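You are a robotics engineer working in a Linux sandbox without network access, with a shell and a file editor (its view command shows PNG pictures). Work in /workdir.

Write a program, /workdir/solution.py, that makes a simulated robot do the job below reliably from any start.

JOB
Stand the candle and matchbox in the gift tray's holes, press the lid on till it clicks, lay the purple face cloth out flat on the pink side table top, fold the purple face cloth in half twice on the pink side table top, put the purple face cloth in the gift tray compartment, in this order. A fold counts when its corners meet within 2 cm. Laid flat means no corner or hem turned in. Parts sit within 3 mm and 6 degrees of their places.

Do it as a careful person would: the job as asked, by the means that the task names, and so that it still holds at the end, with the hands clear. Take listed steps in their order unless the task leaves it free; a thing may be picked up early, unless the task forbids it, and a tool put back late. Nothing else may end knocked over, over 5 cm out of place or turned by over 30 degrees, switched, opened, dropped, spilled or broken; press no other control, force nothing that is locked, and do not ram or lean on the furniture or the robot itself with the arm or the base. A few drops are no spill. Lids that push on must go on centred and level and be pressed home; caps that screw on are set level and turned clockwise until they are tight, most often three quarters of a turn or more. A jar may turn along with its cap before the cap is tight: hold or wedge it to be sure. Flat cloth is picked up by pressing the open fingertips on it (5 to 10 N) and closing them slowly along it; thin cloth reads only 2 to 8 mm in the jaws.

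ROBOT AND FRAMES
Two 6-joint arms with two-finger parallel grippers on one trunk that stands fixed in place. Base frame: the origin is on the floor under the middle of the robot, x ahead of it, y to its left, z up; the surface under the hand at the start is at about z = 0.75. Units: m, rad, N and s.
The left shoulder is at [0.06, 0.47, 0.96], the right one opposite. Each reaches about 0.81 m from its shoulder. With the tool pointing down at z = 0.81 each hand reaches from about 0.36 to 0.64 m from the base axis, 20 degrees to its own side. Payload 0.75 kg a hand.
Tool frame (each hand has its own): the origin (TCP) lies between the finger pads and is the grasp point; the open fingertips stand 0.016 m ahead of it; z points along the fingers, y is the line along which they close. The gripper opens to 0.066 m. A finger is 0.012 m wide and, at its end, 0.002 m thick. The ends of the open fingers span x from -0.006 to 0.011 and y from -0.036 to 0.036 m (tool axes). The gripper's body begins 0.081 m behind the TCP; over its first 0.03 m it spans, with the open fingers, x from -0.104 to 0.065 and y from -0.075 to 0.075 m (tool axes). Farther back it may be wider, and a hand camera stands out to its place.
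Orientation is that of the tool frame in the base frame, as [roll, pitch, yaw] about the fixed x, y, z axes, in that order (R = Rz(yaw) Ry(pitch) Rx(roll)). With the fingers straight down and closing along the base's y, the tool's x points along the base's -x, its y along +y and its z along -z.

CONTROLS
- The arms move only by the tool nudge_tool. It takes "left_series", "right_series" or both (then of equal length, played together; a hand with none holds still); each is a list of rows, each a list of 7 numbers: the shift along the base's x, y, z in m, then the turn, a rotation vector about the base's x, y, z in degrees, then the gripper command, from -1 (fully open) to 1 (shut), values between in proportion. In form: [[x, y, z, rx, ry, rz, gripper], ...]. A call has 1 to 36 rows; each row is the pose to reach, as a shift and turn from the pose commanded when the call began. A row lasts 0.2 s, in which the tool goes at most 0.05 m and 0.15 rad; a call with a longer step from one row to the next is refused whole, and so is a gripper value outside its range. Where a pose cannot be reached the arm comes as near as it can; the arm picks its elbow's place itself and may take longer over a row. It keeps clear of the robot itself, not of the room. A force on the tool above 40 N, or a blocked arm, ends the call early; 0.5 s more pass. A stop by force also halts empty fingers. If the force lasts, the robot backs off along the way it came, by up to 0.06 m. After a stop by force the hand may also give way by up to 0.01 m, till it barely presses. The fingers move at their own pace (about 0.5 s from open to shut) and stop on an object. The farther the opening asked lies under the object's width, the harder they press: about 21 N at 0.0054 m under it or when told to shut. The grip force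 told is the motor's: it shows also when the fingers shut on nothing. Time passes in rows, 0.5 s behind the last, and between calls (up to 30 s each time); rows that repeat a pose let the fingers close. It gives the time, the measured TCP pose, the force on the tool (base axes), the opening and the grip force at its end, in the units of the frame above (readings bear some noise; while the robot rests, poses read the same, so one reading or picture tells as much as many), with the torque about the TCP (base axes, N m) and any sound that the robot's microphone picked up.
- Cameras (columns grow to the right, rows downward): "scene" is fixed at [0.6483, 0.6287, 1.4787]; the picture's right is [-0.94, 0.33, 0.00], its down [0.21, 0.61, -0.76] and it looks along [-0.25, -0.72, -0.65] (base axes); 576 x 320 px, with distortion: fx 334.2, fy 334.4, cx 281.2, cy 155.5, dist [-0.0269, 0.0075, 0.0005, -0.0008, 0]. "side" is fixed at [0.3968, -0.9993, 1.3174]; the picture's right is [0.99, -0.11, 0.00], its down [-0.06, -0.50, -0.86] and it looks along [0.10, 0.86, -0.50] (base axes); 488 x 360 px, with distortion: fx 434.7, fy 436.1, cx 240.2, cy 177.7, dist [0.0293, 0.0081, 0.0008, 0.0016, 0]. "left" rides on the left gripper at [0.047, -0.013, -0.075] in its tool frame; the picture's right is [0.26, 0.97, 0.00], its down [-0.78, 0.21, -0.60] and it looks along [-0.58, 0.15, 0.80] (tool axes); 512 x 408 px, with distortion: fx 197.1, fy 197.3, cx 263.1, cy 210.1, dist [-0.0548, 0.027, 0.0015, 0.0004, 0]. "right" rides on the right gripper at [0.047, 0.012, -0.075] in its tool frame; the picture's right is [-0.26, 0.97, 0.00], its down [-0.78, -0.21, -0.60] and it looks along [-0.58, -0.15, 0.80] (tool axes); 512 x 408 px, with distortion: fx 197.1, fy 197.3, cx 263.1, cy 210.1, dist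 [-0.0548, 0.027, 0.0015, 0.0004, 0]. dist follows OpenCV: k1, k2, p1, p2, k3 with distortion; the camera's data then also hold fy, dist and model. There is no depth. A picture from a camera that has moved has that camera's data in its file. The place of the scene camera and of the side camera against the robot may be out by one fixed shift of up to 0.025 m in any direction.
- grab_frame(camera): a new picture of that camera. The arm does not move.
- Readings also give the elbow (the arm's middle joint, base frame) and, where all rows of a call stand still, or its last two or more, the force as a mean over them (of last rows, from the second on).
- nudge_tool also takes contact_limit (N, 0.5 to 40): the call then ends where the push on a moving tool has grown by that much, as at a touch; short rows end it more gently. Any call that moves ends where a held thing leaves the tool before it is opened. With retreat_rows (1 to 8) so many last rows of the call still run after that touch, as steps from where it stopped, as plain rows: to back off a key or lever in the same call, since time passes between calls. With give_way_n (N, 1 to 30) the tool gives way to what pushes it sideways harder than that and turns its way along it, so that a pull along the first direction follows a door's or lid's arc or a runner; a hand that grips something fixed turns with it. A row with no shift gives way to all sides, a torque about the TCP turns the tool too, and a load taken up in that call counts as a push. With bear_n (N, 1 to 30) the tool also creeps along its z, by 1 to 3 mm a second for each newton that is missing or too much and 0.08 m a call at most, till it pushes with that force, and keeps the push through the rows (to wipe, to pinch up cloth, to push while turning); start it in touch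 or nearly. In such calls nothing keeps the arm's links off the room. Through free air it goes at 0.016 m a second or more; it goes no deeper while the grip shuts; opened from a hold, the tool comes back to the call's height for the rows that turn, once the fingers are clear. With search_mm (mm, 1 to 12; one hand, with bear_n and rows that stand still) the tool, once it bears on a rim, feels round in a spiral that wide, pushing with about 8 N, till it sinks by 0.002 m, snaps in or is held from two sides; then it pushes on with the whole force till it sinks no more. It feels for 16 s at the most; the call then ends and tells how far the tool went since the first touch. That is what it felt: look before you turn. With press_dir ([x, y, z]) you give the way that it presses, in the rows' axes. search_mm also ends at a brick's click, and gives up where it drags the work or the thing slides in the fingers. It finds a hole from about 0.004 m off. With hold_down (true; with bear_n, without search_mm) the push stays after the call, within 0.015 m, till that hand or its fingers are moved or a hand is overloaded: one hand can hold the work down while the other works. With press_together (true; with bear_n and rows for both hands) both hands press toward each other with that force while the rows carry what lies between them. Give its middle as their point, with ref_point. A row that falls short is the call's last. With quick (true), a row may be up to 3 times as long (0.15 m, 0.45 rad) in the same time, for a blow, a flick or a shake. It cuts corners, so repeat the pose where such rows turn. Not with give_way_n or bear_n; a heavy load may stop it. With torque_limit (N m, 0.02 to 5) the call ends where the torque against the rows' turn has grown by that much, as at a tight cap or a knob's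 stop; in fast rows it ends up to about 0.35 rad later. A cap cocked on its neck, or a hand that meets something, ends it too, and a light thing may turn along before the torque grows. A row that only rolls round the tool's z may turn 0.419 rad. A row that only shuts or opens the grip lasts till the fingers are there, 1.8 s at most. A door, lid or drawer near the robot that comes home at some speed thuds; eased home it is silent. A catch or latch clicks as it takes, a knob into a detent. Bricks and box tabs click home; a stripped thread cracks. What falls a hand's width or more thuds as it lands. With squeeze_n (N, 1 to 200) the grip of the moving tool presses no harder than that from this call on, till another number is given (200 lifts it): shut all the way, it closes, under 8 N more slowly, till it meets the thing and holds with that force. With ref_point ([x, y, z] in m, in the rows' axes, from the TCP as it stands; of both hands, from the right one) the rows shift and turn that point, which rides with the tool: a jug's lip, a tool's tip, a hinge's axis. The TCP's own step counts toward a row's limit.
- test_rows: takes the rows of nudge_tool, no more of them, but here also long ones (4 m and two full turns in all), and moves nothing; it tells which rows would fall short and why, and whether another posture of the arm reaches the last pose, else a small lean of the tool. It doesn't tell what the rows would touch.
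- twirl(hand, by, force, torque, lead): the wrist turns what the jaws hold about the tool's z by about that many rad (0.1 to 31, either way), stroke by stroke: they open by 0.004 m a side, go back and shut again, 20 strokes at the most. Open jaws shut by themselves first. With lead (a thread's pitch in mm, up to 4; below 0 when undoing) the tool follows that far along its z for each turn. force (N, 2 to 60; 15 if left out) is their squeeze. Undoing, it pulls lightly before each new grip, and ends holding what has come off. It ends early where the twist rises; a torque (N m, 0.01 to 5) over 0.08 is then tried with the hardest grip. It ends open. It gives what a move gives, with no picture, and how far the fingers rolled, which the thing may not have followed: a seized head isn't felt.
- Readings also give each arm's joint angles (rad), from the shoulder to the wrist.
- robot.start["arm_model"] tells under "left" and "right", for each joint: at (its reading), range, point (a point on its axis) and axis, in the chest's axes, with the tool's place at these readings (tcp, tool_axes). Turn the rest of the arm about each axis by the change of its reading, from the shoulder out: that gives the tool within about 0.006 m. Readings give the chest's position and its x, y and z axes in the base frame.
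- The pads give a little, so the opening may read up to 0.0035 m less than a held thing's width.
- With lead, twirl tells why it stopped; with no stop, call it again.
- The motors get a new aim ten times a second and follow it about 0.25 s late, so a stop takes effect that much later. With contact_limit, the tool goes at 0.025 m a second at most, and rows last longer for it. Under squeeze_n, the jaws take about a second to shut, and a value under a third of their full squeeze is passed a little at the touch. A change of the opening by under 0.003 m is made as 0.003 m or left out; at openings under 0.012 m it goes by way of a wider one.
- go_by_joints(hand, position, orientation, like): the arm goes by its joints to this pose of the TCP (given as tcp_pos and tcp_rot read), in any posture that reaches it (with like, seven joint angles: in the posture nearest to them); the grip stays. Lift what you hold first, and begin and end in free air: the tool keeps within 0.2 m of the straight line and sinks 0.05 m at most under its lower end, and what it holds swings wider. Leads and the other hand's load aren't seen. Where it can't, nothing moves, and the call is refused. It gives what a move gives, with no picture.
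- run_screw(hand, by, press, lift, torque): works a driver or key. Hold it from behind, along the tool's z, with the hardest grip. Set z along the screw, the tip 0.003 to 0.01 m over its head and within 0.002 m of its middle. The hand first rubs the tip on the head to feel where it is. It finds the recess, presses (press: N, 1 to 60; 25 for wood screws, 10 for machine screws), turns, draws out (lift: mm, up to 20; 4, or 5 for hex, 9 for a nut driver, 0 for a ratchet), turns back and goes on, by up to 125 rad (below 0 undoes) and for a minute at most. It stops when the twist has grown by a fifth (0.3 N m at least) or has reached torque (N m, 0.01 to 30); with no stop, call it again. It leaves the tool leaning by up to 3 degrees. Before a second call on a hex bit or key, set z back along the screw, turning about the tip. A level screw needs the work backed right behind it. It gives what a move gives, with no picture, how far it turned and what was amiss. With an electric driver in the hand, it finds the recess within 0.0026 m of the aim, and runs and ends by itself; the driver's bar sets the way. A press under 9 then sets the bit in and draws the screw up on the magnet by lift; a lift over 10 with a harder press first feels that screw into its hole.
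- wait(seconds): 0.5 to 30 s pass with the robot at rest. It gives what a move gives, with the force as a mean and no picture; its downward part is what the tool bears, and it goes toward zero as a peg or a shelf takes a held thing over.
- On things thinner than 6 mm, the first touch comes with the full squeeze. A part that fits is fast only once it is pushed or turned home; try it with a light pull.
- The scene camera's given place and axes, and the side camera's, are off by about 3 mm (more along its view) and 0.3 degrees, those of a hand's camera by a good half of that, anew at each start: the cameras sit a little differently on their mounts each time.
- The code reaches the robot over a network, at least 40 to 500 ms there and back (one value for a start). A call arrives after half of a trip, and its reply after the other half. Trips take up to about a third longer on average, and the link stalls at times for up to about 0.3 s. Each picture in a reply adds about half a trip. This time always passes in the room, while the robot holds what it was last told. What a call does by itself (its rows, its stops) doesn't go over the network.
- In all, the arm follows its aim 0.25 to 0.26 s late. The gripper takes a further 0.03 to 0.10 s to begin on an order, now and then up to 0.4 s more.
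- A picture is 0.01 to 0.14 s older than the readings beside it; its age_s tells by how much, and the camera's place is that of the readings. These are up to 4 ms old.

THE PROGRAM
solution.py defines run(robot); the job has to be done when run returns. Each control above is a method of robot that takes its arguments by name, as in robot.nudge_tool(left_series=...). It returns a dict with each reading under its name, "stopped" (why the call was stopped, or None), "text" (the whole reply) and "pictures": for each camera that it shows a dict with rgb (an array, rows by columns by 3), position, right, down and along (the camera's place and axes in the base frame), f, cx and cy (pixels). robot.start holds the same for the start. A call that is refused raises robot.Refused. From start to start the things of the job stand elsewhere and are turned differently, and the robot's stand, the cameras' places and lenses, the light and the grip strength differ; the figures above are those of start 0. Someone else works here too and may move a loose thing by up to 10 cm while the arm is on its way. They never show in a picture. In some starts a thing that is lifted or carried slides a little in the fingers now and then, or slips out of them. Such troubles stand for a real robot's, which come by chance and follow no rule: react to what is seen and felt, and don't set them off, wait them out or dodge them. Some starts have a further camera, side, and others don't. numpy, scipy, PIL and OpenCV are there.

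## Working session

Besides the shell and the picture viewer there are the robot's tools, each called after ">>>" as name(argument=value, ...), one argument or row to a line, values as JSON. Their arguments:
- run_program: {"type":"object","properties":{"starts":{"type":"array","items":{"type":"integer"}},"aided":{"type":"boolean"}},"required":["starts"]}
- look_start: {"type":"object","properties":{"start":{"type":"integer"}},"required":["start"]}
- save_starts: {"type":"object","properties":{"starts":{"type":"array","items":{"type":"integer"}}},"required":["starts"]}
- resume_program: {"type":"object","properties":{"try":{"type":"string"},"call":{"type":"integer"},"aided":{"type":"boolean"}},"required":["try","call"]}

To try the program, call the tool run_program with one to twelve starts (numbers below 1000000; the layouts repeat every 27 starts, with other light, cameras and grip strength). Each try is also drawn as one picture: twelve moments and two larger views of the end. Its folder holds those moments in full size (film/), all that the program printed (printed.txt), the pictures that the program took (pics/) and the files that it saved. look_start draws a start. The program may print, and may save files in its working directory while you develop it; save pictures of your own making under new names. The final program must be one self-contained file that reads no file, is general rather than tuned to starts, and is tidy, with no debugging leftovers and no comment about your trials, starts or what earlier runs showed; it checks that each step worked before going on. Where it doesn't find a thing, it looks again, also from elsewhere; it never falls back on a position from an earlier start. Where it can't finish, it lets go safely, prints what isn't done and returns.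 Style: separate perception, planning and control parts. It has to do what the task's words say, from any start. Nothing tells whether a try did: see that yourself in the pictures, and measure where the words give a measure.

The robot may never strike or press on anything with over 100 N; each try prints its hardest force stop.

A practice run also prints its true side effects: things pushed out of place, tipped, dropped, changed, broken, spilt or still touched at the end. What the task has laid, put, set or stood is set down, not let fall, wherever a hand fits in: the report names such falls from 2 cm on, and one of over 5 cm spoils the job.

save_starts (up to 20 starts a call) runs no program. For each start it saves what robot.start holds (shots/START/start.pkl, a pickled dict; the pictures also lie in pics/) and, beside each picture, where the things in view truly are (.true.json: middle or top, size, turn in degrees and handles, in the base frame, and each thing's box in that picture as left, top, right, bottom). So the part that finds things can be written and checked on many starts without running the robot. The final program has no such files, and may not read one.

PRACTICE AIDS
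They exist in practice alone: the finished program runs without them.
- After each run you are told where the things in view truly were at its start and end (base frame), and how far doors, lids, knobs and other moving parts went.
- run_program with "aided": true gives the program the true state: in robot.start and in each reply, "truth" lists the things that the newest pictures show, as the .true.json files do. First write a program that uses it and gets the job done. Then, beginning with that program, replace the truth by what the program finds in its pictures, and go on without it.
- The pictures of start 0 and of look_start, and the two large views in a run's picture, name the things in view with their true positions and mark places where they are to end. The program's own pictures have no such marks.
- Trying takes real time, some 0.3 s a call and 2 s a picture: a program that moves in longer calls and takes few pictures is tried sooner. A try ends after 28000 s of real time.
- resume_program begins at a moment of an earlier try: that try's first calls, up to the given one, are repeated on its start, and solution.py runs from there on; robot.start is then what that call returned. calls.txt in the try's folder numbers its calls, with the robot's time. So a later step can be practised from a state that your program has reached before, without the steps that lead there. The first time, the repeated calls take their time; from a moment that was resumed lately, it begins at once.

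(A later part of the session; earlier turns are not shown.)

```bash
cd /workdir; cat dev/src/44_cloth_plan.py
```

```text
@dataclass
class Pinch:
    """A way to pick up cloth: the inner finger presses on spot, and the outer one comes along inward."""

    side: str
    corner: Corner
    spot: np.ndarray
    inward: np.ndarray
    gap: float
    pose: np.ndarray


class ClothWork:
    """Brings the cloth over to the free part of the table, flattens it, folds it and packs it."""

    GAP, DEPTH, MARGIN = 0.048, 0.036, 0.011
    MOST_LEAN = 0.64
    HANG, BESIDE = 0.32, 0.07

    def __init__(self, hands):
        self.hands, self.world = hands, hands.world
        self.chance = np.random.default_rng(0)
        self.near = self.stack = None

    @property
    def origin(self):
        wall = carry(invert(self.world.table) @ self.world.tray, np.c_[rectangle(TRAY_HALF), np.zeros(4)])
        return np.array([-TABLE_HALF[0], wall[:, 1].max()])

    def place(self, depth, across):
        """A point of the plan by its distances from the table's near edge and from the tray."""
        return carry(self.world.table, np.r_[self.origin + [depth, across], 0])[:2]

    def measure(self, points):
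        """The reverse of place."""
        return carry(invert(self.world.table), at_height(points))[..., :2] - self.origin

    def in_order(self, corners):
        """Counter-clockwise corners, beginning with the near right one."""
        return np.roll(corners, -np.argmin(self.measure(corners).sum(axis=1)), axis=0)

    # ---- Looking

    def find(self):
        """Look for the cloth from one place after another."""
        spots = [("right", spot) for spot in lookouts(self.world)] + [("left", at_height(self.place(0.15, 0.2)))]
        for side, spot in [("scene", None)] + spots:
            if side in SIDES:
                view = self.view_from_above(side, spot)
            else:
                view = View(self.hands.picture(side))
                view.table = view.region(self.world.table_outline())
            points = cloth_points(view, self.world)
            if len(points):
                self.near = points[:, :2].mean(axis=0)
                yield
        raise Unfinished("the cloth was not found")

    def view_from_above(self, side, spot):
        hands, other = self.hands, SIDES[side == "left"]
        hands.gap[side] = FULL_OPENING
        hands.travel({side: hands.viewpoint(side, at_height(spot), 0.42), other: hands.rest(other)})
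        return hands.look(side)

    def survey(self, layers=1):
        """The cloth's outline, from as many views as it takes."""
        hands, heights = self.hands, layer_heights(layers) + (layers > 1) * self.world.floor(self.near)
        side = "left" if self.measure(self.near)[1] > -0.05 else "right"
        views = [self.view_from_above(side, self.near)]
        outline = Outline(views, self.near, heights)
        while outline.area and not outline.whole and len(views) < 3:
            views.append(hands.look_at(side, at_height(outline.points[outline.cut].mean(axis=0)), 0.36))
            outline = Outline(views, outline.middle, heights)
        if outline.area:
            self.near = outline.middle
        return outline

    def corner_near(self, side, point, within):
        """The corner that a hand's camera shows near a point, or None."""
        return Outline([self.hands.look(side)], point, reach=0.07).corner_near(point, within)

    def views_from_side(self, point, angles):
        """The left hand's views of a point from low over the table, along several bearings."""
        hands, world, views = self.hands, self.world, []
        rotations = [leaning(upright(angle), 1.2, angle) for angle in angles]
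        poses = [frame(rotation, at_height(point - 0.165 * heading(angle), 0.037) - rotation @ world.mount["left"][:3, 3])
                 for rotation, angle in zip(rotations, angles)]
        before = world.tool("left"), world.angles["left"]
        hands.swing("left", shifted(poses[0], UP * 0.12), np.array([0.5, 0.5, 2.2, 0, -0.9, 0]))
        for pose in poses:
            hands.follow({"left": [pose]}, 0.025)
            views.append(world.hand_view("left", hands.picture("left")))
        hands.shift(["left"], UP * 0.12)
        hands.swing("left", *before)
        return views

    # ---- Picking up and letting go

    def plan_pinch(self, side, corner, wanted=None, gap=GAP):
        """The pinch at a corner that the hand can make with its jaws closing nearest to a direction."""
        first, second = unit(corner.runs)
        wanted = corner.inward if wanted is None else wanted
        options = [(share, unit(first + share * (second - first))) for share in np.linspace(0, 1, 9)]
        for share, inward in sorted(options, key=lambda option: -option[1] @ wanted):
            aside = unit(corner.inward - (corner.inward @ inward) * inward) * abs(2 * share - 1)
            spot = corner.point + self.DEPTH * inward + self.MARGIN * aside
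            pinch = self.pinch_at(side, corner, spot, inward, gap)
            if pinch:
                return pinch
        return None

    def pinch_at(self, side, corner, spot, inward, gap, step=0.0):
        """A pinch that the hand can make, or None. The inner finger stands higher than the outer by step."""
        middle = spot - inward * gap / 2
        azimuth = self.world.linkage[side].azimuth(middle)
        yaw = azimuth + wrap(bearing(inward) + np.pi / 2 - azimuth, np.pi)
        floors = {self.world.floor(spot - way * inward) for way in np.arange(-0.006, gap + 0.006, 0.003)}
        if self.measure(spot)[0] < 0.008 or len(floors) > 1:
            return None
        for lean in sorted(np.arange(-0.4, self.MOST_LEAN + 0.01, 0.04), key=abs):
            rotation = leaning(leaning(upright(yaw), lean, yaw), np.arcsin(step / gap), bearing(inward))
            pose = tip_pose(at_height(middle, self.world.floor(spot) + 0.003 + step / 2), rotation)
            shut = shifted(pose, np.r_[spot - middle, 0.02])
            if (self.hands.reaches(side, pose) and self.hands.reaches(side, shut)
                    and self.world.is_free(np.r_[hand_points(pose, gap), hand_points(shut, 0)])):
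                return Pinch(side, corner, spot, inward, gap, pose)
        return None

    def hover(self, pinches, height=0.1):
        hands = self.hands
        hands.gap.update({pinch.side: pinch.gap for pinch in pinches})
        goals = {side: self.hands.rest(side) for side in SIDES}
        goals.update({pinch.side: hands.within_reach(pinch.side, shifted(pinch.pose, UP * height)) for pinch in pinches})
        return hands.travel(goals)

    def look_closely(self, pinch):
        """The pinch, planned anew from the hand's own picture of its corner."""
        corner = self.corner_near(pinch.side, pinch.corner.point, 0.025)
        close = corner and pinch.corner.doubt is not None and self.plan_pinch(pinch.side, corner, pinch.inward, pinch.gap)
        return close or pinch

    def pick_up(self, pinches, layers=0):
        """Make the pinches, and note where the inner fingers came down. If one fails, all let go."""
        hands, sides = self.hands, [pinch.side for pinch in pinches]
        hands.touch({pinch.side: pinch.pose for pinch in pinches}, 7)
        for pinch in pinches:
            pinch.spot = self.world.tip(pinch.side)[:2] + pinch.inward * pinch.gap / 2
            if layers:
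                self.world.felt_height(pinch.side, 0.003 * layers)
        hands.slide_jaws({pinch.side: np.r_[pinch.inward, 0] for pinch in pinches}, 0, 7)
        hands.shift(sides, UP * 0.035)
        if not all(map(hands.holds, sides)):
            self.let_go(sides)
            return False
        return True

    def pick_up_corners(self, pinches):
        self.hover(pinches)
        return self.pick_up([self.look_closely(pinch) for pinch in pinches])

    def let_go(self, sides, sweep=np.zeros(2), gap=0.045):
        """Open the jaws, brush along the table by sweep and lift the hands."""
        hands = self.hands
        hands.grip(sides, gap)
        poses = {side: shifted(self.world.tool(side), np.r_[sweep, 0]) for side in sides}
        hands.follow({side: [pose, shifted(pose, UP * 0.02 - 0.05 * pose[:3, 2])] for side, pose in poses.items()}, 0.02)

    def holding(self, side, point, height, yaw, lean=0.0):
        """The most upright free pose with the fingertips over a point, leaning away from the shoulder."""
        tip = at_height(point, height)
        azimuth = self.world.linkage[side].azimuth(tip)
        poses = [hand_pose(tip, yaw, angle, azimuth)
                 for angle in sorted(np.arange(-0.4, 0.95, 0.03), key=lambda angle: abs(angle - lean))]
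        poses = [pose for pose in poses if self.hands.reaches(side, pose)] or [self.hands.within_reach(side, poses[-1])]
        return next((pose for pose in poses if self.world.is_free(hand_points(pose, 0.02))), poses[0])

    def holding_both(self, middle, hem, height, yaws):
        """Poses for both hands at the ends of a hem, leaning apart if they need the room."""
        for lean in np.arange(0.1, 0.8, 0.1):
            poses = {side: self.holding(side, middle + sign * hem / 2, height, yaws[side], lean)
                     for side, sign in zip(SIDES, (1, -1))}
            if distance_between(poses) > 0.055:
                break
        return poses

    def carry_both(self, steps, pace=0.03):
        """Take both hands through a list of pose pairs. Tells whether both still hold the cloth."""
        self.hands.follow({side: [step[side] for step in steps] for side in SIDES}, pace)
        return all(map(self.hands.holds, SIDES))

    def hem(self):
        return (self.world.tip("left") - self.world.tip("right"))[:2]

    # ---- Flattening

    def lay_by_corner(self, side):
        """Lift the cloth by the one point that a hand holds, and trail it out over the free part of the table."""
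        start = self.world.tip(side)[:2]
        over, first, end = (self.place(*spot) for spot in (
            ((0.06, 0.17), (0.06, 0.23), (0.27, 0.08)) if side == "right" else ((0.26, 0.33), (0.23, 0.29), (0.05, 0.08))))
        rest = self.place(0.26, -0.2) if self.measure(start)[1] < -0.2 else (start + over) / 2
        way = [(start, 0.3), (rest, 0.42), (over, 0.39), (first, 0.28), ((first + end) / 2, 0.12), (end, 0.018)]
        azimuth = self.world.linkage[side].azimuth
        self.hands.follow({side: [self.holding(side, point, height, azimuth(point)) for point, height in way]}, 0.03)
        if self.hands.holds(side):
            self.near = (over + end) / 2
        else:
            self.near = self.world.tip(side)[:2]
        self.let_go([side])

    def stretch(self):
        """Move the hands apart until the cloth between them stops them. Returns the span."""
        spans = [np.linalg.norm(self.hem())]
        while spans[-1] < 0.28 and all(map(self.hands.holds, SIDES)):
            self.hands.shift(["left"], np.r_[0.012 * unit(self.hem()), 0], 0.004)
            spans.append(np.linalg.norm(self.hem()))
            if len(spans) > 2 and spans[-1] - spans[-2] < 0.007:
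                break
        return spans[-1] - 0.004

    def spread(self):
        """Hang the cloth from both hands, pull its top edge straight and draw it over the table's edge."""
        world = self.world
        hem, start = self.hem(), (world.tip("left") + world.tip("right"))[:2] / 2
        across = self.place(0, 1) - self.place(0, 0)
        swing, span = wrap(bearing(across) - bearing(hem)), np.linalg.norm(hem)
        hang = self.place(0.14, self.BESIDE + min(span, 0.2) / 2)
        first = {side: yaw_of(world.tool(side)) for side in SIDES}
        yaws = {side: np.clip(wrap(first[side] + swing), *limits)
                for side, limits in zip(SIDES, ((-1.6, 0.8), (-0.8, 1.6)))}
        steps = [self.holding_both(start + share * (hang - start),
                                   heading(bearing(hem) + share * swing) * (span - share * max(0.01, span - 0.2)), height,
                                   {side: first[side] + share * (yaws[side] - first[side]) for side in SIDES})
                 for share, height in ((0.05, 0.08), (0.3, 0.2), (0.6, 0.28), (1, self.HANG))]
        if self.carry_both(steps):
            span = self.stretch()
            far = np.clip(PLATFORM[0] + 0.33 - self.place(0, 0)[0], 0.268, 0.305)
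            way = [(-0.015, 0.31), (-0.015, 0.13), (0.1, 0.04), (far - 0.03, 0.025), (far, 0.016)]
            steps = [self.holding_both(self.place(depth, self.BESIDE + span / 2), span * across, height, yaws)
                     for depth, height in way]
        if all(map(self.hands.holds, SIDES)) and self.carry_both(steps):
            self.near = self.place(0.16, self.BESIDE + span / 2)
            return self.let_go(SIDES, self.place(0.01, 0) - self.place(0, 0))
        self.recover()

    def recover(self):
        """Lay the cloth down after a hand has lost it."""
        holders = [side for side in SIDES if self.hands.holds(side)][:1]
        empty = [side for side in SIDES if side not in holders]
        self.hands.grip(empty, 0.045)
        self.hands.travel({side: self.hands.rest(side) for side in empty}, 0.2)
        for side in holders:
            self.lay_by_corner(side)

    def rate_pair(self, a, b):
        """How likely it is that holding two points of the outline leads to a flat cloth."""
        length, way = np.linalg.norm(b.point - a.point), unit(b.point - a.point)
        trust = [0.0 if corner.doubt is None else 0.15 + 0.85 / (1 + (corner.doubt / 4.5) ** 4) for corner in (a, b)]
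        runs = [min(1, max(corner.runs @ toward * (unit(corner.runs) @ toward > 0.97)) / length)
                for corner, toward in ((a, way), (b, -way))]
        is_hem = np.exp(-((length - CLOTH_SIDE) / 0.018) ** 2) * min(trust) * (0.5 + sum(runs))
        return 2 * is_hem + np.dot(trust, 1 + 0.7 * np.square(runs)) + 10 * min(length, 0.24) - 2.5 * (length > 0.29)

    def choose_pair(self, outline, luck):
        """Pinches for both hands at the most promising two points, or None."""
        points = outline.corners + list(outline.edge_points())
        pairs = [(self.rate_pair(a, b) + 0.3 * unit(b.point - a.point)[1] + luck * self.chance.normal(), i, j)
                 for i, a in enumerate(points) for j, b in enumerate(points)
                 if np.linalg.norm(b.point - a.point) > 0.14 and b.point[1] > a.point[1] - 0.03]
        plan = cache(lambda side, index: self.plan_pinch(side, points[index]))
        for _, i, j in sorted(pairs, reverse=True):
            pinches = [plan("right", i), plan("left", j)]
            if all(pinches) and np.linalg.norm(pinches[0].spot - pinches[1].spot) > 0.12:
                poses = {pinch.side: shifted(pinch.pose, np.r_[pinch.inward * pinch.gap / 2, 0]) for pinch in pinches}
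                if distance_between(poses, self.GAP) > 0.045:
                    return pinches
        return None

    def pinch_anywhere(self, outline):
        """A pinch at some point of the outline, or failing that inside it."""
        points = list(outline.edge_points())
        for index in self.chance.permutation(len(points)):
            point = points[index]
            for depth, side in product((self.DEPTH, 0.07), SIDES):
                pinch = self.pinch_at(side, point, point.point + depth * point.inward, point.inward, self.GAP)
                if pinch:
                    return pinch
        raise Unfinished("the cloth is out of reach")

    def flat_corners(self, outline):
        """The cloth's corners if it lies flat, from the near right one counter-clockwise, or None."""
        if not outline.whole:
            return None
        corners = outline.box()
        sides = np.linalg.norm(corners - np.roll(corners, 1, axis=0), axis=1)
        if sides.min() < CLOTH_SIDE - 0.011 or outline.misfit(corners) > 0.009:
            return None
        return self.in_order(corners)

    def flatten(self):
        """Work the cloth until it lies flat where it can be folded. Returns its corners."""
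        stale, search = 0, self.find()
        for _ in range(30):
            outline = self.near is not None and self.survey()
            if not outline or outline.area < 0.004:
                next(search)
                continue
            corners = self.flat_corners(outline)
            if corners is not None and self.has_room(corners):
                return corners
            stale += 1
            pair = self.choose_pair(outline, 0.1 * stale) if stale < 5 else None
            if pair:
                if self.pick_up_corners(pair):
                    self.spread()
                continue
            stale = 0
            singles = [self.plan_pinch(side, corner) for corner in outline.corners for side in SIDES]
            single = min(filter(None, singles), key=lambda pinch: pinch.corner.doubt + self.chance.normal(), default=None)
            single = single or self.pinch_anywhere(outline)
            if self.pick_up_corners([single]):
                self.lay_by_corner(single.side)
        raise Unfinished("the cloth does not lie flat")

    # ---- Folding

    AIM1, AIM2 = np.array([[0.006, 0.007], [0.009, 0.001]]), np.array([0.0115, 0.0])
    RELEASE, PIN = 0.052, 4

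    def has_room(self, corners):
        """Whether the hands can make both folds where the cloth lies."""
        depth, across = self.measure(corners).T
        return depth.max() < 0.333 and across[:2] @ [0.25, 0.75] > 0.036 and self.fold_pinches(corners) is not None

    def fold_pinches(self, corners):
        """Pinches for the two near corners, closing along the sides, or None."""
        pinches = []
        for side, (near, far, other) in (("right", corners[[0, 1, 3]]), ("left", corners[[3, 2, 0]])):
            pinches.append(self.plan_pinch(side, Corner(near, np.array([other - near, far - near]), 0.0), far - near))
        return pinches if all(pinches) else None

    def laying(self, side, tip, rotation, way):
        """A pose with the fingertips at tip, from which one finger is free to open along a way."""
        spare = np.r_[self.RELEASE / 2 * way, 0.01]
        for lean in np.arange(0, 0.6, 0.04):
            pose = self.hands.posture(side, tip, leaning(rotation, lean, bearing(self.world.table[:, 0])), spare)
            if self.world.is_free(hand_points(shifted(pose, spare - 0.02 * UP), self.RELEASE)):
                break
        return pose

    def arc(self, pinches, ends, way, steps):
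        """Carry pinched cloth through shares of the way to its ends, at given heights. The jaws end up mirrored."""
        paths = {}
        for pinch, end in zip(pinches, ends):
            spin = 2 * wrap(bearing(way) - bearing(pinch.inward))
            paths[pinch.side] = [self.laying(pinch.side, at_height(pinch.spot + share * (end - pinch.spot), height),
                                             turn(UP * share * spin) @ pinch.pose[:3, :3], way)
                                 for share, height in steps]
        self.hands.follow(paths, 0.02)
        return {side: path[-1] for side, path in paths.items()}

    def release(self, sides, way):
        """Pin the cloth with one finger of each hand while the other opens along a way, and lift the hands."""
        hands = self.hands
        hands.press(sides, self.PIN, 1.2)
        jaws = {side: self.world.tool(side)[:3, 1] for side in sides}
        hands.slide_jaws({side: -np.sign(axis[:2] @ way) * axis for side, axis in jaws.items()}, self.RELEASE, self.PIN)
        hands.shift(sides, UP * 0.07)

    def fold_over(self, pinches, ends, way, height, aim_anew):
        """Fold pinched cloth over, and aim anew when it is nearly there."""
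        self.arc(pinches, ends, way, [(0.12, 0.06), (0.45, 0.105), (0.72, 0.075), (0.86, height + 0.028)])
        self.hands.settle(self.arc(pinches, aim_anew(), way, [(0.96, height + 0.012), (1, height)]), 0.002, 2)
        self.release([pinch.side for pinch in pinches], way)

    def first_fold(self, corners):
        """Lay the near hem on the far one, with the slack that it will lose inside the second fold."""
        pinches = self.fold_pinches(corners)
        self.hover(pinches)
        pinches = [self.look_closely(pinch) for pinch in pinches]
        if not self.pick_up(pinches, 1):
            return
        way = unit(corners[1] + corners[2] - corners[0] - corners[3])
        offsets = np.array([pinch.spot - pinch.corner.point for pinch in pinches])
        offsets += self.AIM1 @ [way, left_of(way)] - 2 * np.outer(offsets @ way, way)

        def aim_anew():
            seen = [self.corner_near(pinch.side, far, 0.03) for pinch, far in zip(pinches, corners[1:3])]
            return [corner.point if corner else far for corner, far in zip(seen, corners[1:3])] + offsets

        self.near = corners.mean(axis=0) + way * CLOTH_SIDE / 4
        self.fold_over(pinches, corners[1:3] + offsets, way, 0.018, aim_anew)

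    def second_fold(self, corners):
        """Lay the strip's right end on its left one, so that the crease faces the tray."""
        way = unit(corners[3] - corners[0])
        start = corners[0] - left_of(way) * CLOTH_SIDE / 4
        pinch = self.pinch_at("left", None, start + 0.042 * way, way, 0.056, 0.005)
        if not pinch:
            return
        self.hover([pinch])

        def end_shift(ends):
            view = self.hands.look("left")
            return way * Outline([view], ends.mean(axis=0), layer_heights(2), 0.1).edge_shift(ends, way)

        start = start + end_shift(corners[:2])
        if not self.pick_up([pinch]):
            return
        offset = pinch.spot - start
        end = (corners[3] - left_of(way) * CLOTH_SIDE / 4 + offset - 2 * (offset @ way) * way
               + self.AIM2 @ [way, left_of(way)])
        self.near = corners.mean(axis=0) + way * CLOTH_SIDE / 4
        self.fold_over([pinch], [end], way, 0.026, lambda: [end + end_shift(corners[2:])])

    def folded_corners(self, layers):
        """The corners of the cloth's outline if that fits a neat stack of so many layers, else None."""
        outline = self.survey(layers)
        if not outline.whole:
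            return None
        corners = self.in_order(outline.box())
        sides = np.linalg.norm(corners - np.roll(corners, -1, axis=0), axis=1)
        expected = np.tile([0.137, 0.273 if layers == 2 else 0.137], 2)
        return corners if np.abs(sides - expected).max() < 0.02 and outline.misfit(corners) < 0.025 else None

    def fold(self):
        """Lay the cloth out and fold it twice, beginning again if a fold turns out badly."""
        for _ in range(8):
            self.first_fold(self.flatten())
            strip = self.folded_corners(2)
            if strip is not None:
                self.second_fold(strip)
                self.stack = self.folded_corners(4)
                if self.stack is not None:
                    return
        raise Unfinished("the folds did not come out neatly")

    # ---- Packing

    PACK_DEPTH, PACK_STEP, PACK_PIN, PACK_HIGH = 0.053, 0.012, True, 0.06

    def slide(self, side, corners, goal):
        """Press the open fingers on the folded cloth, and draw it to a place and square to the tray."""
        hands, middle = self.hands, corners.mean(axis=0)
        spin = wrap(bearing(self.world.tray[:, 0]) - bearing(corners[1] + corners[2] - corners[0] - corners[3]), np.pi / 2)
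        hands.gap[side] = FULL_OPENING
        pose = self.laying(side, at_height(middle, self.world.floor(middle) + 0.016),
                           upright(self.world.linkage[side].azimuth(middle)), unit(goal - middle))
        self.hover([Pinch(side, None, middle, None, FULL_OPENING, pose)], 0.04)
        hands.touch({side: pose}, 3)
        hands.drag(side, np.r_[goal - middle, 0, UP * spin], 3)
        hands.shift([side], UP * 0.07)
        self.near = goal

    def pack(self, corners):
        """Pinch all layers at their crease, and draw them over the tray's wall into the compartment."""
        hands, middle = self.hands, corners.mean(axis=0)
        way = unit(corners[2] + corners[3] - corners[0] - corners[1])
        spot = corners[:2].mean(axis=0) + self.PACK_DEPTH * way
        pinch = self.pinch_at("right", None, spot, way, FULL_OPENING, self.PACK_STEP)
        if not pinch:
            return
        self.hover([pinch])
        hands.look("right")
        if not self.pick_up([pinch]):
            return
        self.near = self.world.in_tray(COMPARTMENT)[:2]
        goal = self.near + pinch.spot - middle
        H = self.PACK_HIGH
        steps = [(pinch.spot - 0.02 * way, H), (goal + 0.05 * way, H), (goal, 0.035)]
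        hands.follow({"right": [hands.posture("right", at_height(*step), pinch.pose[:3, :3]) for step in steps]}, 0.015)
        if self.PACK_PIN:
            return self.release(["right"], -way)
        hands.grip(["right"], FULL_OPENING, 4, {"right": np.r_[-way * 0.03, 0.004]})
        hands.shift(["right"], UP * 0.08)

    def stow(self):
        """Bring the folded cloth into the compartment."""
        for _ in range(3):
            self.slide("left", self.stack, self.place(self.measure(self.world.in_tray(COMPARTMENT)[:2])[0], 0.118))
            self.stack = self.folded_corners(4)
            if self.stack is not None:
                self.pack(self.stack)
                self.stack = self.folded_corners(4)
            if self.stack is None:
                self.fold()
            elif all(self.world.floor(corner) == TRAY_FLOOR for corner in self.stack):
                return
        raise Unfinished("the cloth is not in the compartment")
```

```bash
cd /workdir; cat dev/src/10_base.py dev/src/30_control.py dev/src/40_start.py dev/src/50_run.py
```

```text
"""Pack a gift tray with two arms: candle, matchbox, lid, then a flattened and folded face cloth.

The file has four parts: geometry, perception, control and planning. The motors' readings are a
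few degrees out, so every hand picture is also used to calibrate its arm against the edges of the
table and the tray. Planning and control work in these corrected poses (4 x 4 matrices, base frame).
"""
from copy import copy
from dataclasses import dataclass
from functools import cache
from itertools import product

import cv2
import numpy as np
from scipy.ndimage import gaussian_filter1d, map_coordinates, maximum_filter1d
from scipy.spatial.transform import Rotation

# Sizes of the things, in metres. The tray's frame has its y towards the compartment.
TABLE_Z = 0.75
TABLE_HALF = np.array([0.2605, 0.61])
TRAY_HALF = np.array([0.102, 0.141])
TRAY_HEIGHT = 0.0243
TRAY_FLOOR = 0.005
ROUND_HOLE = np.array([0.0421, -0.0986])
SLOT = np.array([-0.0561, -0.0987])
COMPARTMENT = np.array([0.0, 0.039])
COMPARTMENT_HALF = 0.095
CLOTH_SIDE = 0.27
CLOTH_THICKNESS = 0.004

# What the hands keep clear of: the front and the height of the robot's platform, and the parts
# of the table, in its frame, from an x and a y on, that hold other things up to a height.
PLATFORM = (0.205, 0.135)
CLUTTER = [(0.135, 0.075, 0.11), (0.09, 0.29, 0.13), (-0.3, 0.52, 0.06), (0.25, -1.0, 1.0)]

# The gripper, in its tool frame. A finger's outline is given for zero opening: both corners of
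# its tip and a point on each of the two edges that lead back from them. The body's is one half.
FULL_OPENING = 0.066
FINGERTIP = np.array([0.003, 0.0, 0.016])
FINGER_END = np.array([[-0.004, 0.0, 0.015], [0.009, 0.0, 0.017]])
FINGER_OUTLINE = np.array([[8.25, 0.62, 17.96], [-0.64, -0.5, 14.93],
                           [18.75, 18.47, -29.87], [-17.28, 4.18, -30.08]]) / 1000
HAND_BODY = np.array([[0.065, 0.02], [0.02, 0.075], [-0.02, 0.075], [-0.055, 0.03], [-0.104, 0.02]])
SIDES = ("left", "right")
UP = np.array([0.0, 0.0, 1.0])


class Unfinished(Exception):
    """A step cannot be completed."""


# ======================================================================================
# Geometry
# ======================================================================================

def unit(vector):
    return vector / (np.linalg.norm(vector, axis=-1, keepdims=True) + 1e-12)


def heading(angle):
    return np.array([np.cos(angle), np.sin(angle)])


def bearing(vector):
    return np.arctan2(vector[1], vector[0])


def left_of(vector):
    return unit(np.array([-vector[1], vector[0]]))


def crossing(point, direction, other_point, other_direction):
    share = np.linalg.lstsq(np.c_[direction, -other_direction], other_point - point, rcond=None)[0][0]
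    return point + share * direction


def wrap(angle, period=2 * np.pi):
    return (angle + period / 2) % period - period / 2


def at_height(xy, height=0.0):
    """Points of the plan, raised to a height over the table."""
    xy = np.asarray(xy, float)[..., :2]
    return np.concatenate([xy, np.full(xy.shape[:-1] + (1,), TABLE_Z + height)], axis=-1)


def turn(rotvec):
    return cv2.Rodrigues(np.asarray(rotvec, float))[0]


def rotvec_of(matrix):
    return Rotation.from_matrix(matrix[:3, :3]).as_rotvec()


def frame(rotation=np.eye(3), origin=(0, 0, 0)):
    pose = np.eye(4)
    pose[:3, :3], pose[:3, 3] = rotation, origin
    return pose


def invert(pose):
    return frame(pose[:3, :3].T, -pose[:3, :3].T @ pose[:3, 3])


def carry(pose, points):
    return np.asarray(points) @ pose[:3, :3].T + pose[:3, 3]


def shifted(pose, shift):
    return frame(pose[:3, :3], pose[:3, 3] + shift)


def twisted(pose, twist):
    """The pose shifted by twist[:3] and turned about its own origin by twist[3:]."""
    return frame(turn(twist[3:]) @ pose[:3, :3], pose[:3, 3] + twist[:3])


def twist_between(start, end):
    return np.r_[end[:3, 3] - start[:3, 3], rotvec_of(end[:3, :3] @ start[:3, :3].T)]


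def on_table(x, y, yaw):
    return frame(turn(UP * yaw), (x, y, TABLE_Z))


def rectangle(half):
    return np.array([[-1, -1], [1, -1], [1, 1], [-1, 1]]) * np.asarray(half, float)


def upright(yaw):
    """A hand's rotation with the fingers straight down. Its camera looks along the yaw, its jaws close across it."""
    return turn(UP * yaw) @ np.diag([-1.0, 1.0, -1.0])


def leaning(rotation, lean, towards):
    """A hand's rotation with the fingers swung towards a bearing."""
    return turn(np.r_[heading(towards - np.pi / 2), 0] * lean) @ rotation


def tip_pose(tip, rotation):
    return frame(rotation, np.asarray(tip) - rotation @ FINGERTIP)


def hand_pose(tip, yaw, lean=0.0, towards=None):
    return tip_pose(tip, leaning(upright(yaw), lean, yaw if towards is None else towards))


def yaw_of(pose):
    return bearing([pose[1, 1], -pose[0, 1]])


def hand_points(pose, gap):
    """Points that outline a hand's fingers and body."""
    finger = np.concatenate(np.linspace(FINGER_OUTLINE[:2], FINGER_OUTLINE[2:], 5)) + [0, gap / 2, 0]
    half = np.concatenate([finger] + [np.c_[HAND_BODY, np.full(len(HAND_BODY), z)] for z in (-0.081, -0.12)])
    return carry(pose, np.r_[half, half * [1, -1, 1]])


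def distance_between(poses, gap=0.0):
    """The room that is left between the two hands."""
    left, right = (hand_points(poses[side], gap) for side in SIDES)
    return np.linalg.norm(left[:, None] - right, axis=2).min()


def room_over(points, tops):
    """The least distance between points and things that reach from the table up to their tops."""
    offsets = points[:, None] - tops
    return np.linalg.norm(np.maximum(offsets, [-np.inf, -np.inf, 0]), axis=2).min()


class Linkage:
    """Kinematics of one arm."""

    def __init__(self, model, chest):
        self.real = np.any(model["axis"], axis=1)
        self.zero = np.array(model["at"])[self.real]
        self.limits = np.array(model["range"])[self.real]
        self.axes = unit(np.array(model["axis"])[self.real]) @ chest[:3, :3].T
        self.points = carry(chest, np.array(model["point"])[self.real])
        axes = Rotation.from_matrix(np.transpose(model["tool_axes"])).as_matrix()
        self.tool = chest @ frame(axes, model["tcp"])
        self.shoulder = self.points[1]

    def forward(self, angles):
        """Tool pose, its Jacobian and the joints' places."""
        pose, axes, points = np.eye(4), [], []
        for axis, point, angle in zip(self.axes, self.points, angles - self.zero):
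            axes.append(pose[:3, :3] @ axis)
            points.append(carry(pose, point))
            rotation = turn(axis * angle)
            pose = pose @ frame(rotation, point - rotation @ point)
        pose, axes, points = pose @ self.tool, np.array(axes), np.array(points)
        return pose, np.r_[np.cross(axes, pose[:3, 3] - points).T, axes.T], points

    def inverse(self, pose, angles):
        """Joint angles for a pose, found from nearby ones."""
        for _ in range(25):
            now, jacobian, _ = self.forward(angles)
            error = twist_between(now, pose)
            if np.linalg.norm(error) < 2e-4:
                break
            step = np.linalg.solve(jacobian.T @ jacobian + 2e-4 * np.eye(6), jacobian.T @ error)
            angles = np.clip(angles + step / max(1, np.abs(step).max() / 0.5), *self.limits.T)
        return angles

    def stretch(self, pose):
        """Distance from the shoulder to the wrist that a tool pose needs."""
        wrist = carry(pose @ invert(self.tool), self.points[4])
        return np.linalg.norm(wrist - self.shoulder)

    def azimuth(self, point):
        return bearing(np.asarray(point)[:2] - self.shoulder[:2])


# ======================================================================================
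# Control
# ======================================================================================

def in_steps(tracks, shift, angle):
    """Lists of poses, filled in alike so that no step is longer than a shift or an angle."""
    filled = [track[:1] for track in tracks]
    for legs in zip(*(zip(track, track[1:]) for track in tracks)):
        twists = np.array([twist_between(*leg) for leg in legs])
        count = int((np.linalg.norm(twists.reshape(-1, 2, 3), axis=2) / [shift, angle]).max()) + 1
        for poses, (start, _), twist in zip(filled, legs, twists):
            poses += [twisted(start, twist * (k + 1) / count) for k in range(count)]
    return filled


class Hands:
    """Moves the arms to corrected poses, takes pictures and keeps the world up to date."""

    LONGEST = 0.59
    FRICTION = np.array([3.5, 13, 9.5, 3.5, 5, 6.5]) / 1000

    def __init__(self, robot, world):
        self.robot, self.world, self.heard = robot, world, ""
        self.gap = {side: FULL_OPENING for side in SIDES}
        self.lag = {side: np.zeros(6) for side in SIDES}

    def posture(self, side, tip, rotation=None, spare=np.zeros(3)):
        """A pose with the fingertips at tip, leaning away from a rotation no more than the arm's reach needs.

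        From there the hand can go on by the shift spare.
        """
        azimuth = self.world.linkage[side].azimuth(tip)
        rotation = upright(azimuth) if rotation is None else rotation
        for lean in np.arange(0, 0.91, 0.02):
            pose = tip_pose(tip, leaning(rotation, lean, azimuth))
            if self.reaches(side, pose) and self.reaches(side, shifted(pose, spare)):
                break
        return pose

    def reaches(self, side, pose):
        return self.world.linkage[side].stretch(pose) < self.LONGEST

    def _nudge(self, series, **options):
        reply = self.robot.nudge_tool(**{side + "_series": rows for side, rows in series.items()}, **options)
        self.world.take_readings(reply)
        self.heard += str(reply.get("heard", ""))
        if reply["stopped"] or "bear_n" in options:
            self.lag.update({side: np.zeros(6) for side in series})
        return reply

    def _row(self, side, twist=np.zeros(6)):
        grip = np.clip(1 - 2 * self.gap[side] / FULL_OPENING, -1, 1)
        return [float(value) for value in np.r_[twist[:3], np.degrees(twist[3:]), grip]]

    def _aims(self, side, poses):
        """What to command for each pose: its reading, led by the lag that friction gives each joint."""
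        linkage, lag = self.world.linkage[side], self.lag[side]
        angles = last = linkage.inverse(poses[0], self.world.angles[side])
        aims = []
        for pose in poses:
            reading, angles = self.world.reading_for(side, pose, angles)
            moved = np.abs(angles - last) > 0.001
            lag, last = np.where(moved, np.sign(angles - last) * self.FRICTION, lag), np.where(moved, angles, last)
            aims.append(twisted(reading, linkage.forward(angles)[1] @ lag))
        self.lag[side] = lag
        return aims

    def follow(self, paths, pace=0.035, **options):
        """Take the hands together through their lists of poses. Tells whether nothing stopped them."""
        sides = list(paths)
        tracks = in_steps([[self.world.tool(side)] + list(paths[side]) for side in sides], pace, 0.12)
        aims = in_steps([self._aims(side, track[:23]) for side, track in zip(sides, tracks)], 0.049, 0.147)
        series = {side: [self._row(side, twist_between(track[0], pose)) for pose in track[1:37]]
                  for side, track in zip(sides, aims)}
        if self._nudge(series, **options)["stopped"]:
            return False
        return len(tracks[0]) <= 23 or self.follow({side: track[23:] for side, track in zip(sides, tracks)}, pace, **options)

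    def miss(self, side, pose):
        """How far the hand is from a pose, with a turn counted as the shift it makes 4 cm away."""
        twist = twist_between(self.world.tool(side), pose)
        return np.hypot(np.linalg.norm(twist[:3]), 0.04 * np.linalg.norm(twist[3:]))

    def settle(self, goals, within=0.0015, tries=3):
        """Move to poses, and correct for what the soft joints fall short."""
        for _ in range(tries):
            paths = {side: [pose] for side, pose in goals.items() if self.miss(side, pose) > within}
            if not paths or not self.follow(paths, 0.02):
                break

    def route(self, side, goal, height):
        """Poses that lead up to a height over the table, across, and down to a goal."""
        linkage, now = self.world.linkage[side], self.world.tool(side)
        ends = [shifted(pose, UP * max(0, TABLE_Z + height - carry(pose, FINGERTIP)[2])) for pose in (now, goal)]
        tips = [carry(pose, FINGERTIP) for pose in ends]
        rolls = [wrap(yaw_of(pose) - linkage.azimuth(tip)) for pose, tip in zip(ends, tips)]
        middle = np.mean(tips, axis=0)
        halfway = frame(turn(UP * (np.mean(rolls) - rolls[0] + linkage.azimuth(middle) - linkage.azimuth(tips[0])))
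                        @ now[:3, :3], np.mean(ends, axis=0)[:3, 3])
        way = ends[:1] + [halfway] * int(abs(rolls[1] - rolls[0]) > 2) + ends[1:]
        return [self.within_reach(side, pose) for pose in way] + [goal]

    def within_reach(self, side, pose):
        linkage = self.world.linkage[side]
        excess = max(0, linkage.stretch(pose) - self.LONGEST - 0.005)
        return shifted(pose, -1.1 * excess * np.r_[heading(linkage.azimuth(pose[:3, 3])), 0])

    def travel(self, goals, height=0.11, pace=0.04):
        routes = {side: self.route(side, goal, height) for side, goal in goals.items()}
        longest = max(map(len, routes.values()))
        return self.follow({side: way[:1] * (longest - len(way)) + way for side, way in routes.items()}, pace)

    def swing(self, side, pose, angles):
        """Go by the joints to a pose in free air, in the posture nearest to some angles."""
        reading, angles = self.world.reading_for(side, pose, angles)
        self.world.take_readings(self.robot.go_by_joints(
            hand=side, position=reading[:3, 3].tolist(), orientation=Rotation.from_matrix(reading[:3, :3]).as_euler("xyz").tolist(),
            like=np.insert(angles, 2, 0).tolist()))
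        self.lag[side] = np.zeros(6)

    def shift(self, sides, shift, pace=0.02):
        return self.follow({side: [self.within_reach(side, shifted(self.world.tool(side), shift))] for side in sides}, pace)

    def grip(self, sides, gap, rows=1, drift=None, **options):
        """Bring the jaws to a gap, in as many equal steps as rows, while each hand drifts by a shift."""
        series, start = {side: [] for side in sides}, dict(self.gap)
        for share in np.linspace(0, 1, rows + 1)[1:]:
            for side in sides:
                self.gap[side] = start[side] + share * (gap - start[side])
                series[side].append(self._row(side, share * np.r_[drift[side] if drift else np.zeros(3), 0, 0, 0]))
        return self._nudge(series, **options)

    def press(self, sides, force, seconds=1.0, **options):
        """Creep straight down and bear on what is there."""
        series = {side: [self._row(side)] * int(np.ceil(seconds / 0.2)) for side in sides}
        return self._nudge(series, bear_n=force, press_dir=[0, 0, -1], **options)

    def touch(self, poses, force):
        """Come down gently to poses just over a surface, and bear on it."""
        self.follow({side: [shifted(pose, UP * rise) for rise in (0.025, 0.012, 0)] for side, pose in poses.items()}, 0.012)
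        self.press(list(poses), force, 0.8)

    def slide_jaws(self, still, gap, force):
        """Shut or open the jaws while they bear down, so that the finger that lies a given way stays put."""
        drift = {side: way * 0.6 * (self.gap[side] - gap) for side, way in still.items()}
        self.grip(list(still), gap, 4, drift, bear_n=force, press_dir=[0, 0, -1])
        self.grip(list(still), gap)

    def drag(self, side, twist, force):
        """Shift and turn a hand while it bears down."""
        count = int(np.linalg.norm(twist * [1, 1, 1, 0.2, 0.2, 0.2]) / 0.012) + 2
        rows = [self._row(side, share * twist) for share in np.linspace(0, 1, count)[1:]]
        self._nudge({side: rows}, bear_n=force, press_dir=[0, 0, -1])

    def rest(self, side, height=0.2):
        """A pose out of the other hand's way."""
        across = 0.42 if side == "left" else -0.15
        return self.posture(side, carry(self.world.table, [0.1 - TABLE_HALF[0], across, height]))

    def holds(self, side):
        return self.world.opening[side] > self.gap[side] + 0.0012

    def viewpoint(self, side, target, distance, lean=0.0):
        """A hand pose whose camera has a point in the clear part of its picture."""
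        mount = self.world.mount[side]
        spot = carry(mount, distance * unit(np.array([0.0, -0.55, 1.0])))
        yaw = self.world.linkage[side].azimuth(target)
        for lean in np.arange(lean, 1.0, 0.04):
            rotation = hand_pose(target, yaw, lean)[:3, :3]
            pose = frame(rotation, target - rotation @ spot)
            if self.reaches(side, pose):
                break
        return pose

    def picture(self, camera):
        return self.robot.grab_frame(camera=camera)["pictures"][camera]

    def look(self, side, covered=None):
        """Take a picture with a hand's camera and calibrate the arm by it, but for what is covered in it."""
        view = self.world.hand_view(side, self.picture(side))
        if covered:
            view.covered = covered(view)
        self.world.register([view])
        if view.tray_match < 0.25:
            self.world.refind_tray(view, View(self.picture("scene")))
        return view

    def look_at(self, side, target, distance, lean=0.0):
        self.travel({side: self.viewpoint(side, target, distance, lean)})
        return self.look(side)

# ======================================================================================
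# Planning
# ======================================================================================

def get_bearings(hands):
    """Find the table and the tray, and calibrate both arms by them."""
    world, pictures = hands.world, hands.robot.start["pictures"]
    for attempt in range(4):
        first = [world.hand_view(side, pictures[side]) for side in SIDES]
        views = [View(pictures["scene"])] + first
        if world.find_table(views) and world.find_tray(views):
            hands.travel({"left": hands.viewpoint("left", world.in_tray([0, 0.12]), 0.33),
                          "right": hands.viewpoint("right", world.in_tray([0, -0.2]), 0.4)})
            second = [world.hand_view(side, hands.picture(side)) for side in SIDES]
            if world.calibrate(first + second):
                for view in second:
                    world.register([view])
                if world.orient_tray(second[1]):
                    return
        hands.travel({side: hands.posture(side, at_height([0.35 + 0.04 * attempt, sign * (0.4 - 0.06 * attempt)], 0.3))
                      for side, sign in zip(SIDES, (1, -1))}, 0.2)
        pictures = {camera: hands.picture(camera) for camera in ("scene",) + SIDES}
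    raise Unfinished("the tray was not found")


def lookouts(world):
    """Points to look at, one after another, so as to see all of the table that the right hand works on."""
    spots = [(-0.1, -0.36), (0.07, -0.13), (0.09, -0.42), (-0.1, -0.1), (-0.15, -0.5), (0.0, 0.1)]
    return list(carry(world.table, np.c_[spots, np.zeros(len(spots))]))
def withdraw(hands):
    """Set down whatever is held, and take the hands clear of the work."""
    for side in SIDES:
        if hands.holds(side):
            hands.follow({side: [shifted(hands.world.tool(side), UP * (TABLE_Z - hands.world.tip(side)[2]))]}, contact_limit=8)
            hands.grip([side], FULL_OPENING, 3)
    hands.travel({side: hands.rest(side) for side in SIDES}, 0.15)


def run(robot):
    hands = Hands(robot, World(robot.start))
    parts, cloth = PartWork(hands), ClothWork(hands)
    steps = [("find the tray", lambda: get_bearings(hands)),
             ("look over the table", parts.take_stock),
             ("stand the candle in its hole", lambda: parts.fit(CANDLE)),
             ("stand the matchbox in its slot", lambda: parts.fit(MATCHBOX)),
             ("put the lid on", lambda: parts.fit(LID)),
             ("press the lid home", parts.press_lid),
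             ("lay the cloth out and fold it twice", cloth.fold),
             ("put the cloth in the compartment", cloth.stow)]
    for done, (_, step) in enumerate(steps):
        try:
            step()
        except (Unfinished, robot.Refused) as trouble:
            print(f"Stopped: {trouble}. Not done: {'; '.join(name for name, _ in steps[done:])}.")
            break
    withdraw(hands)
```

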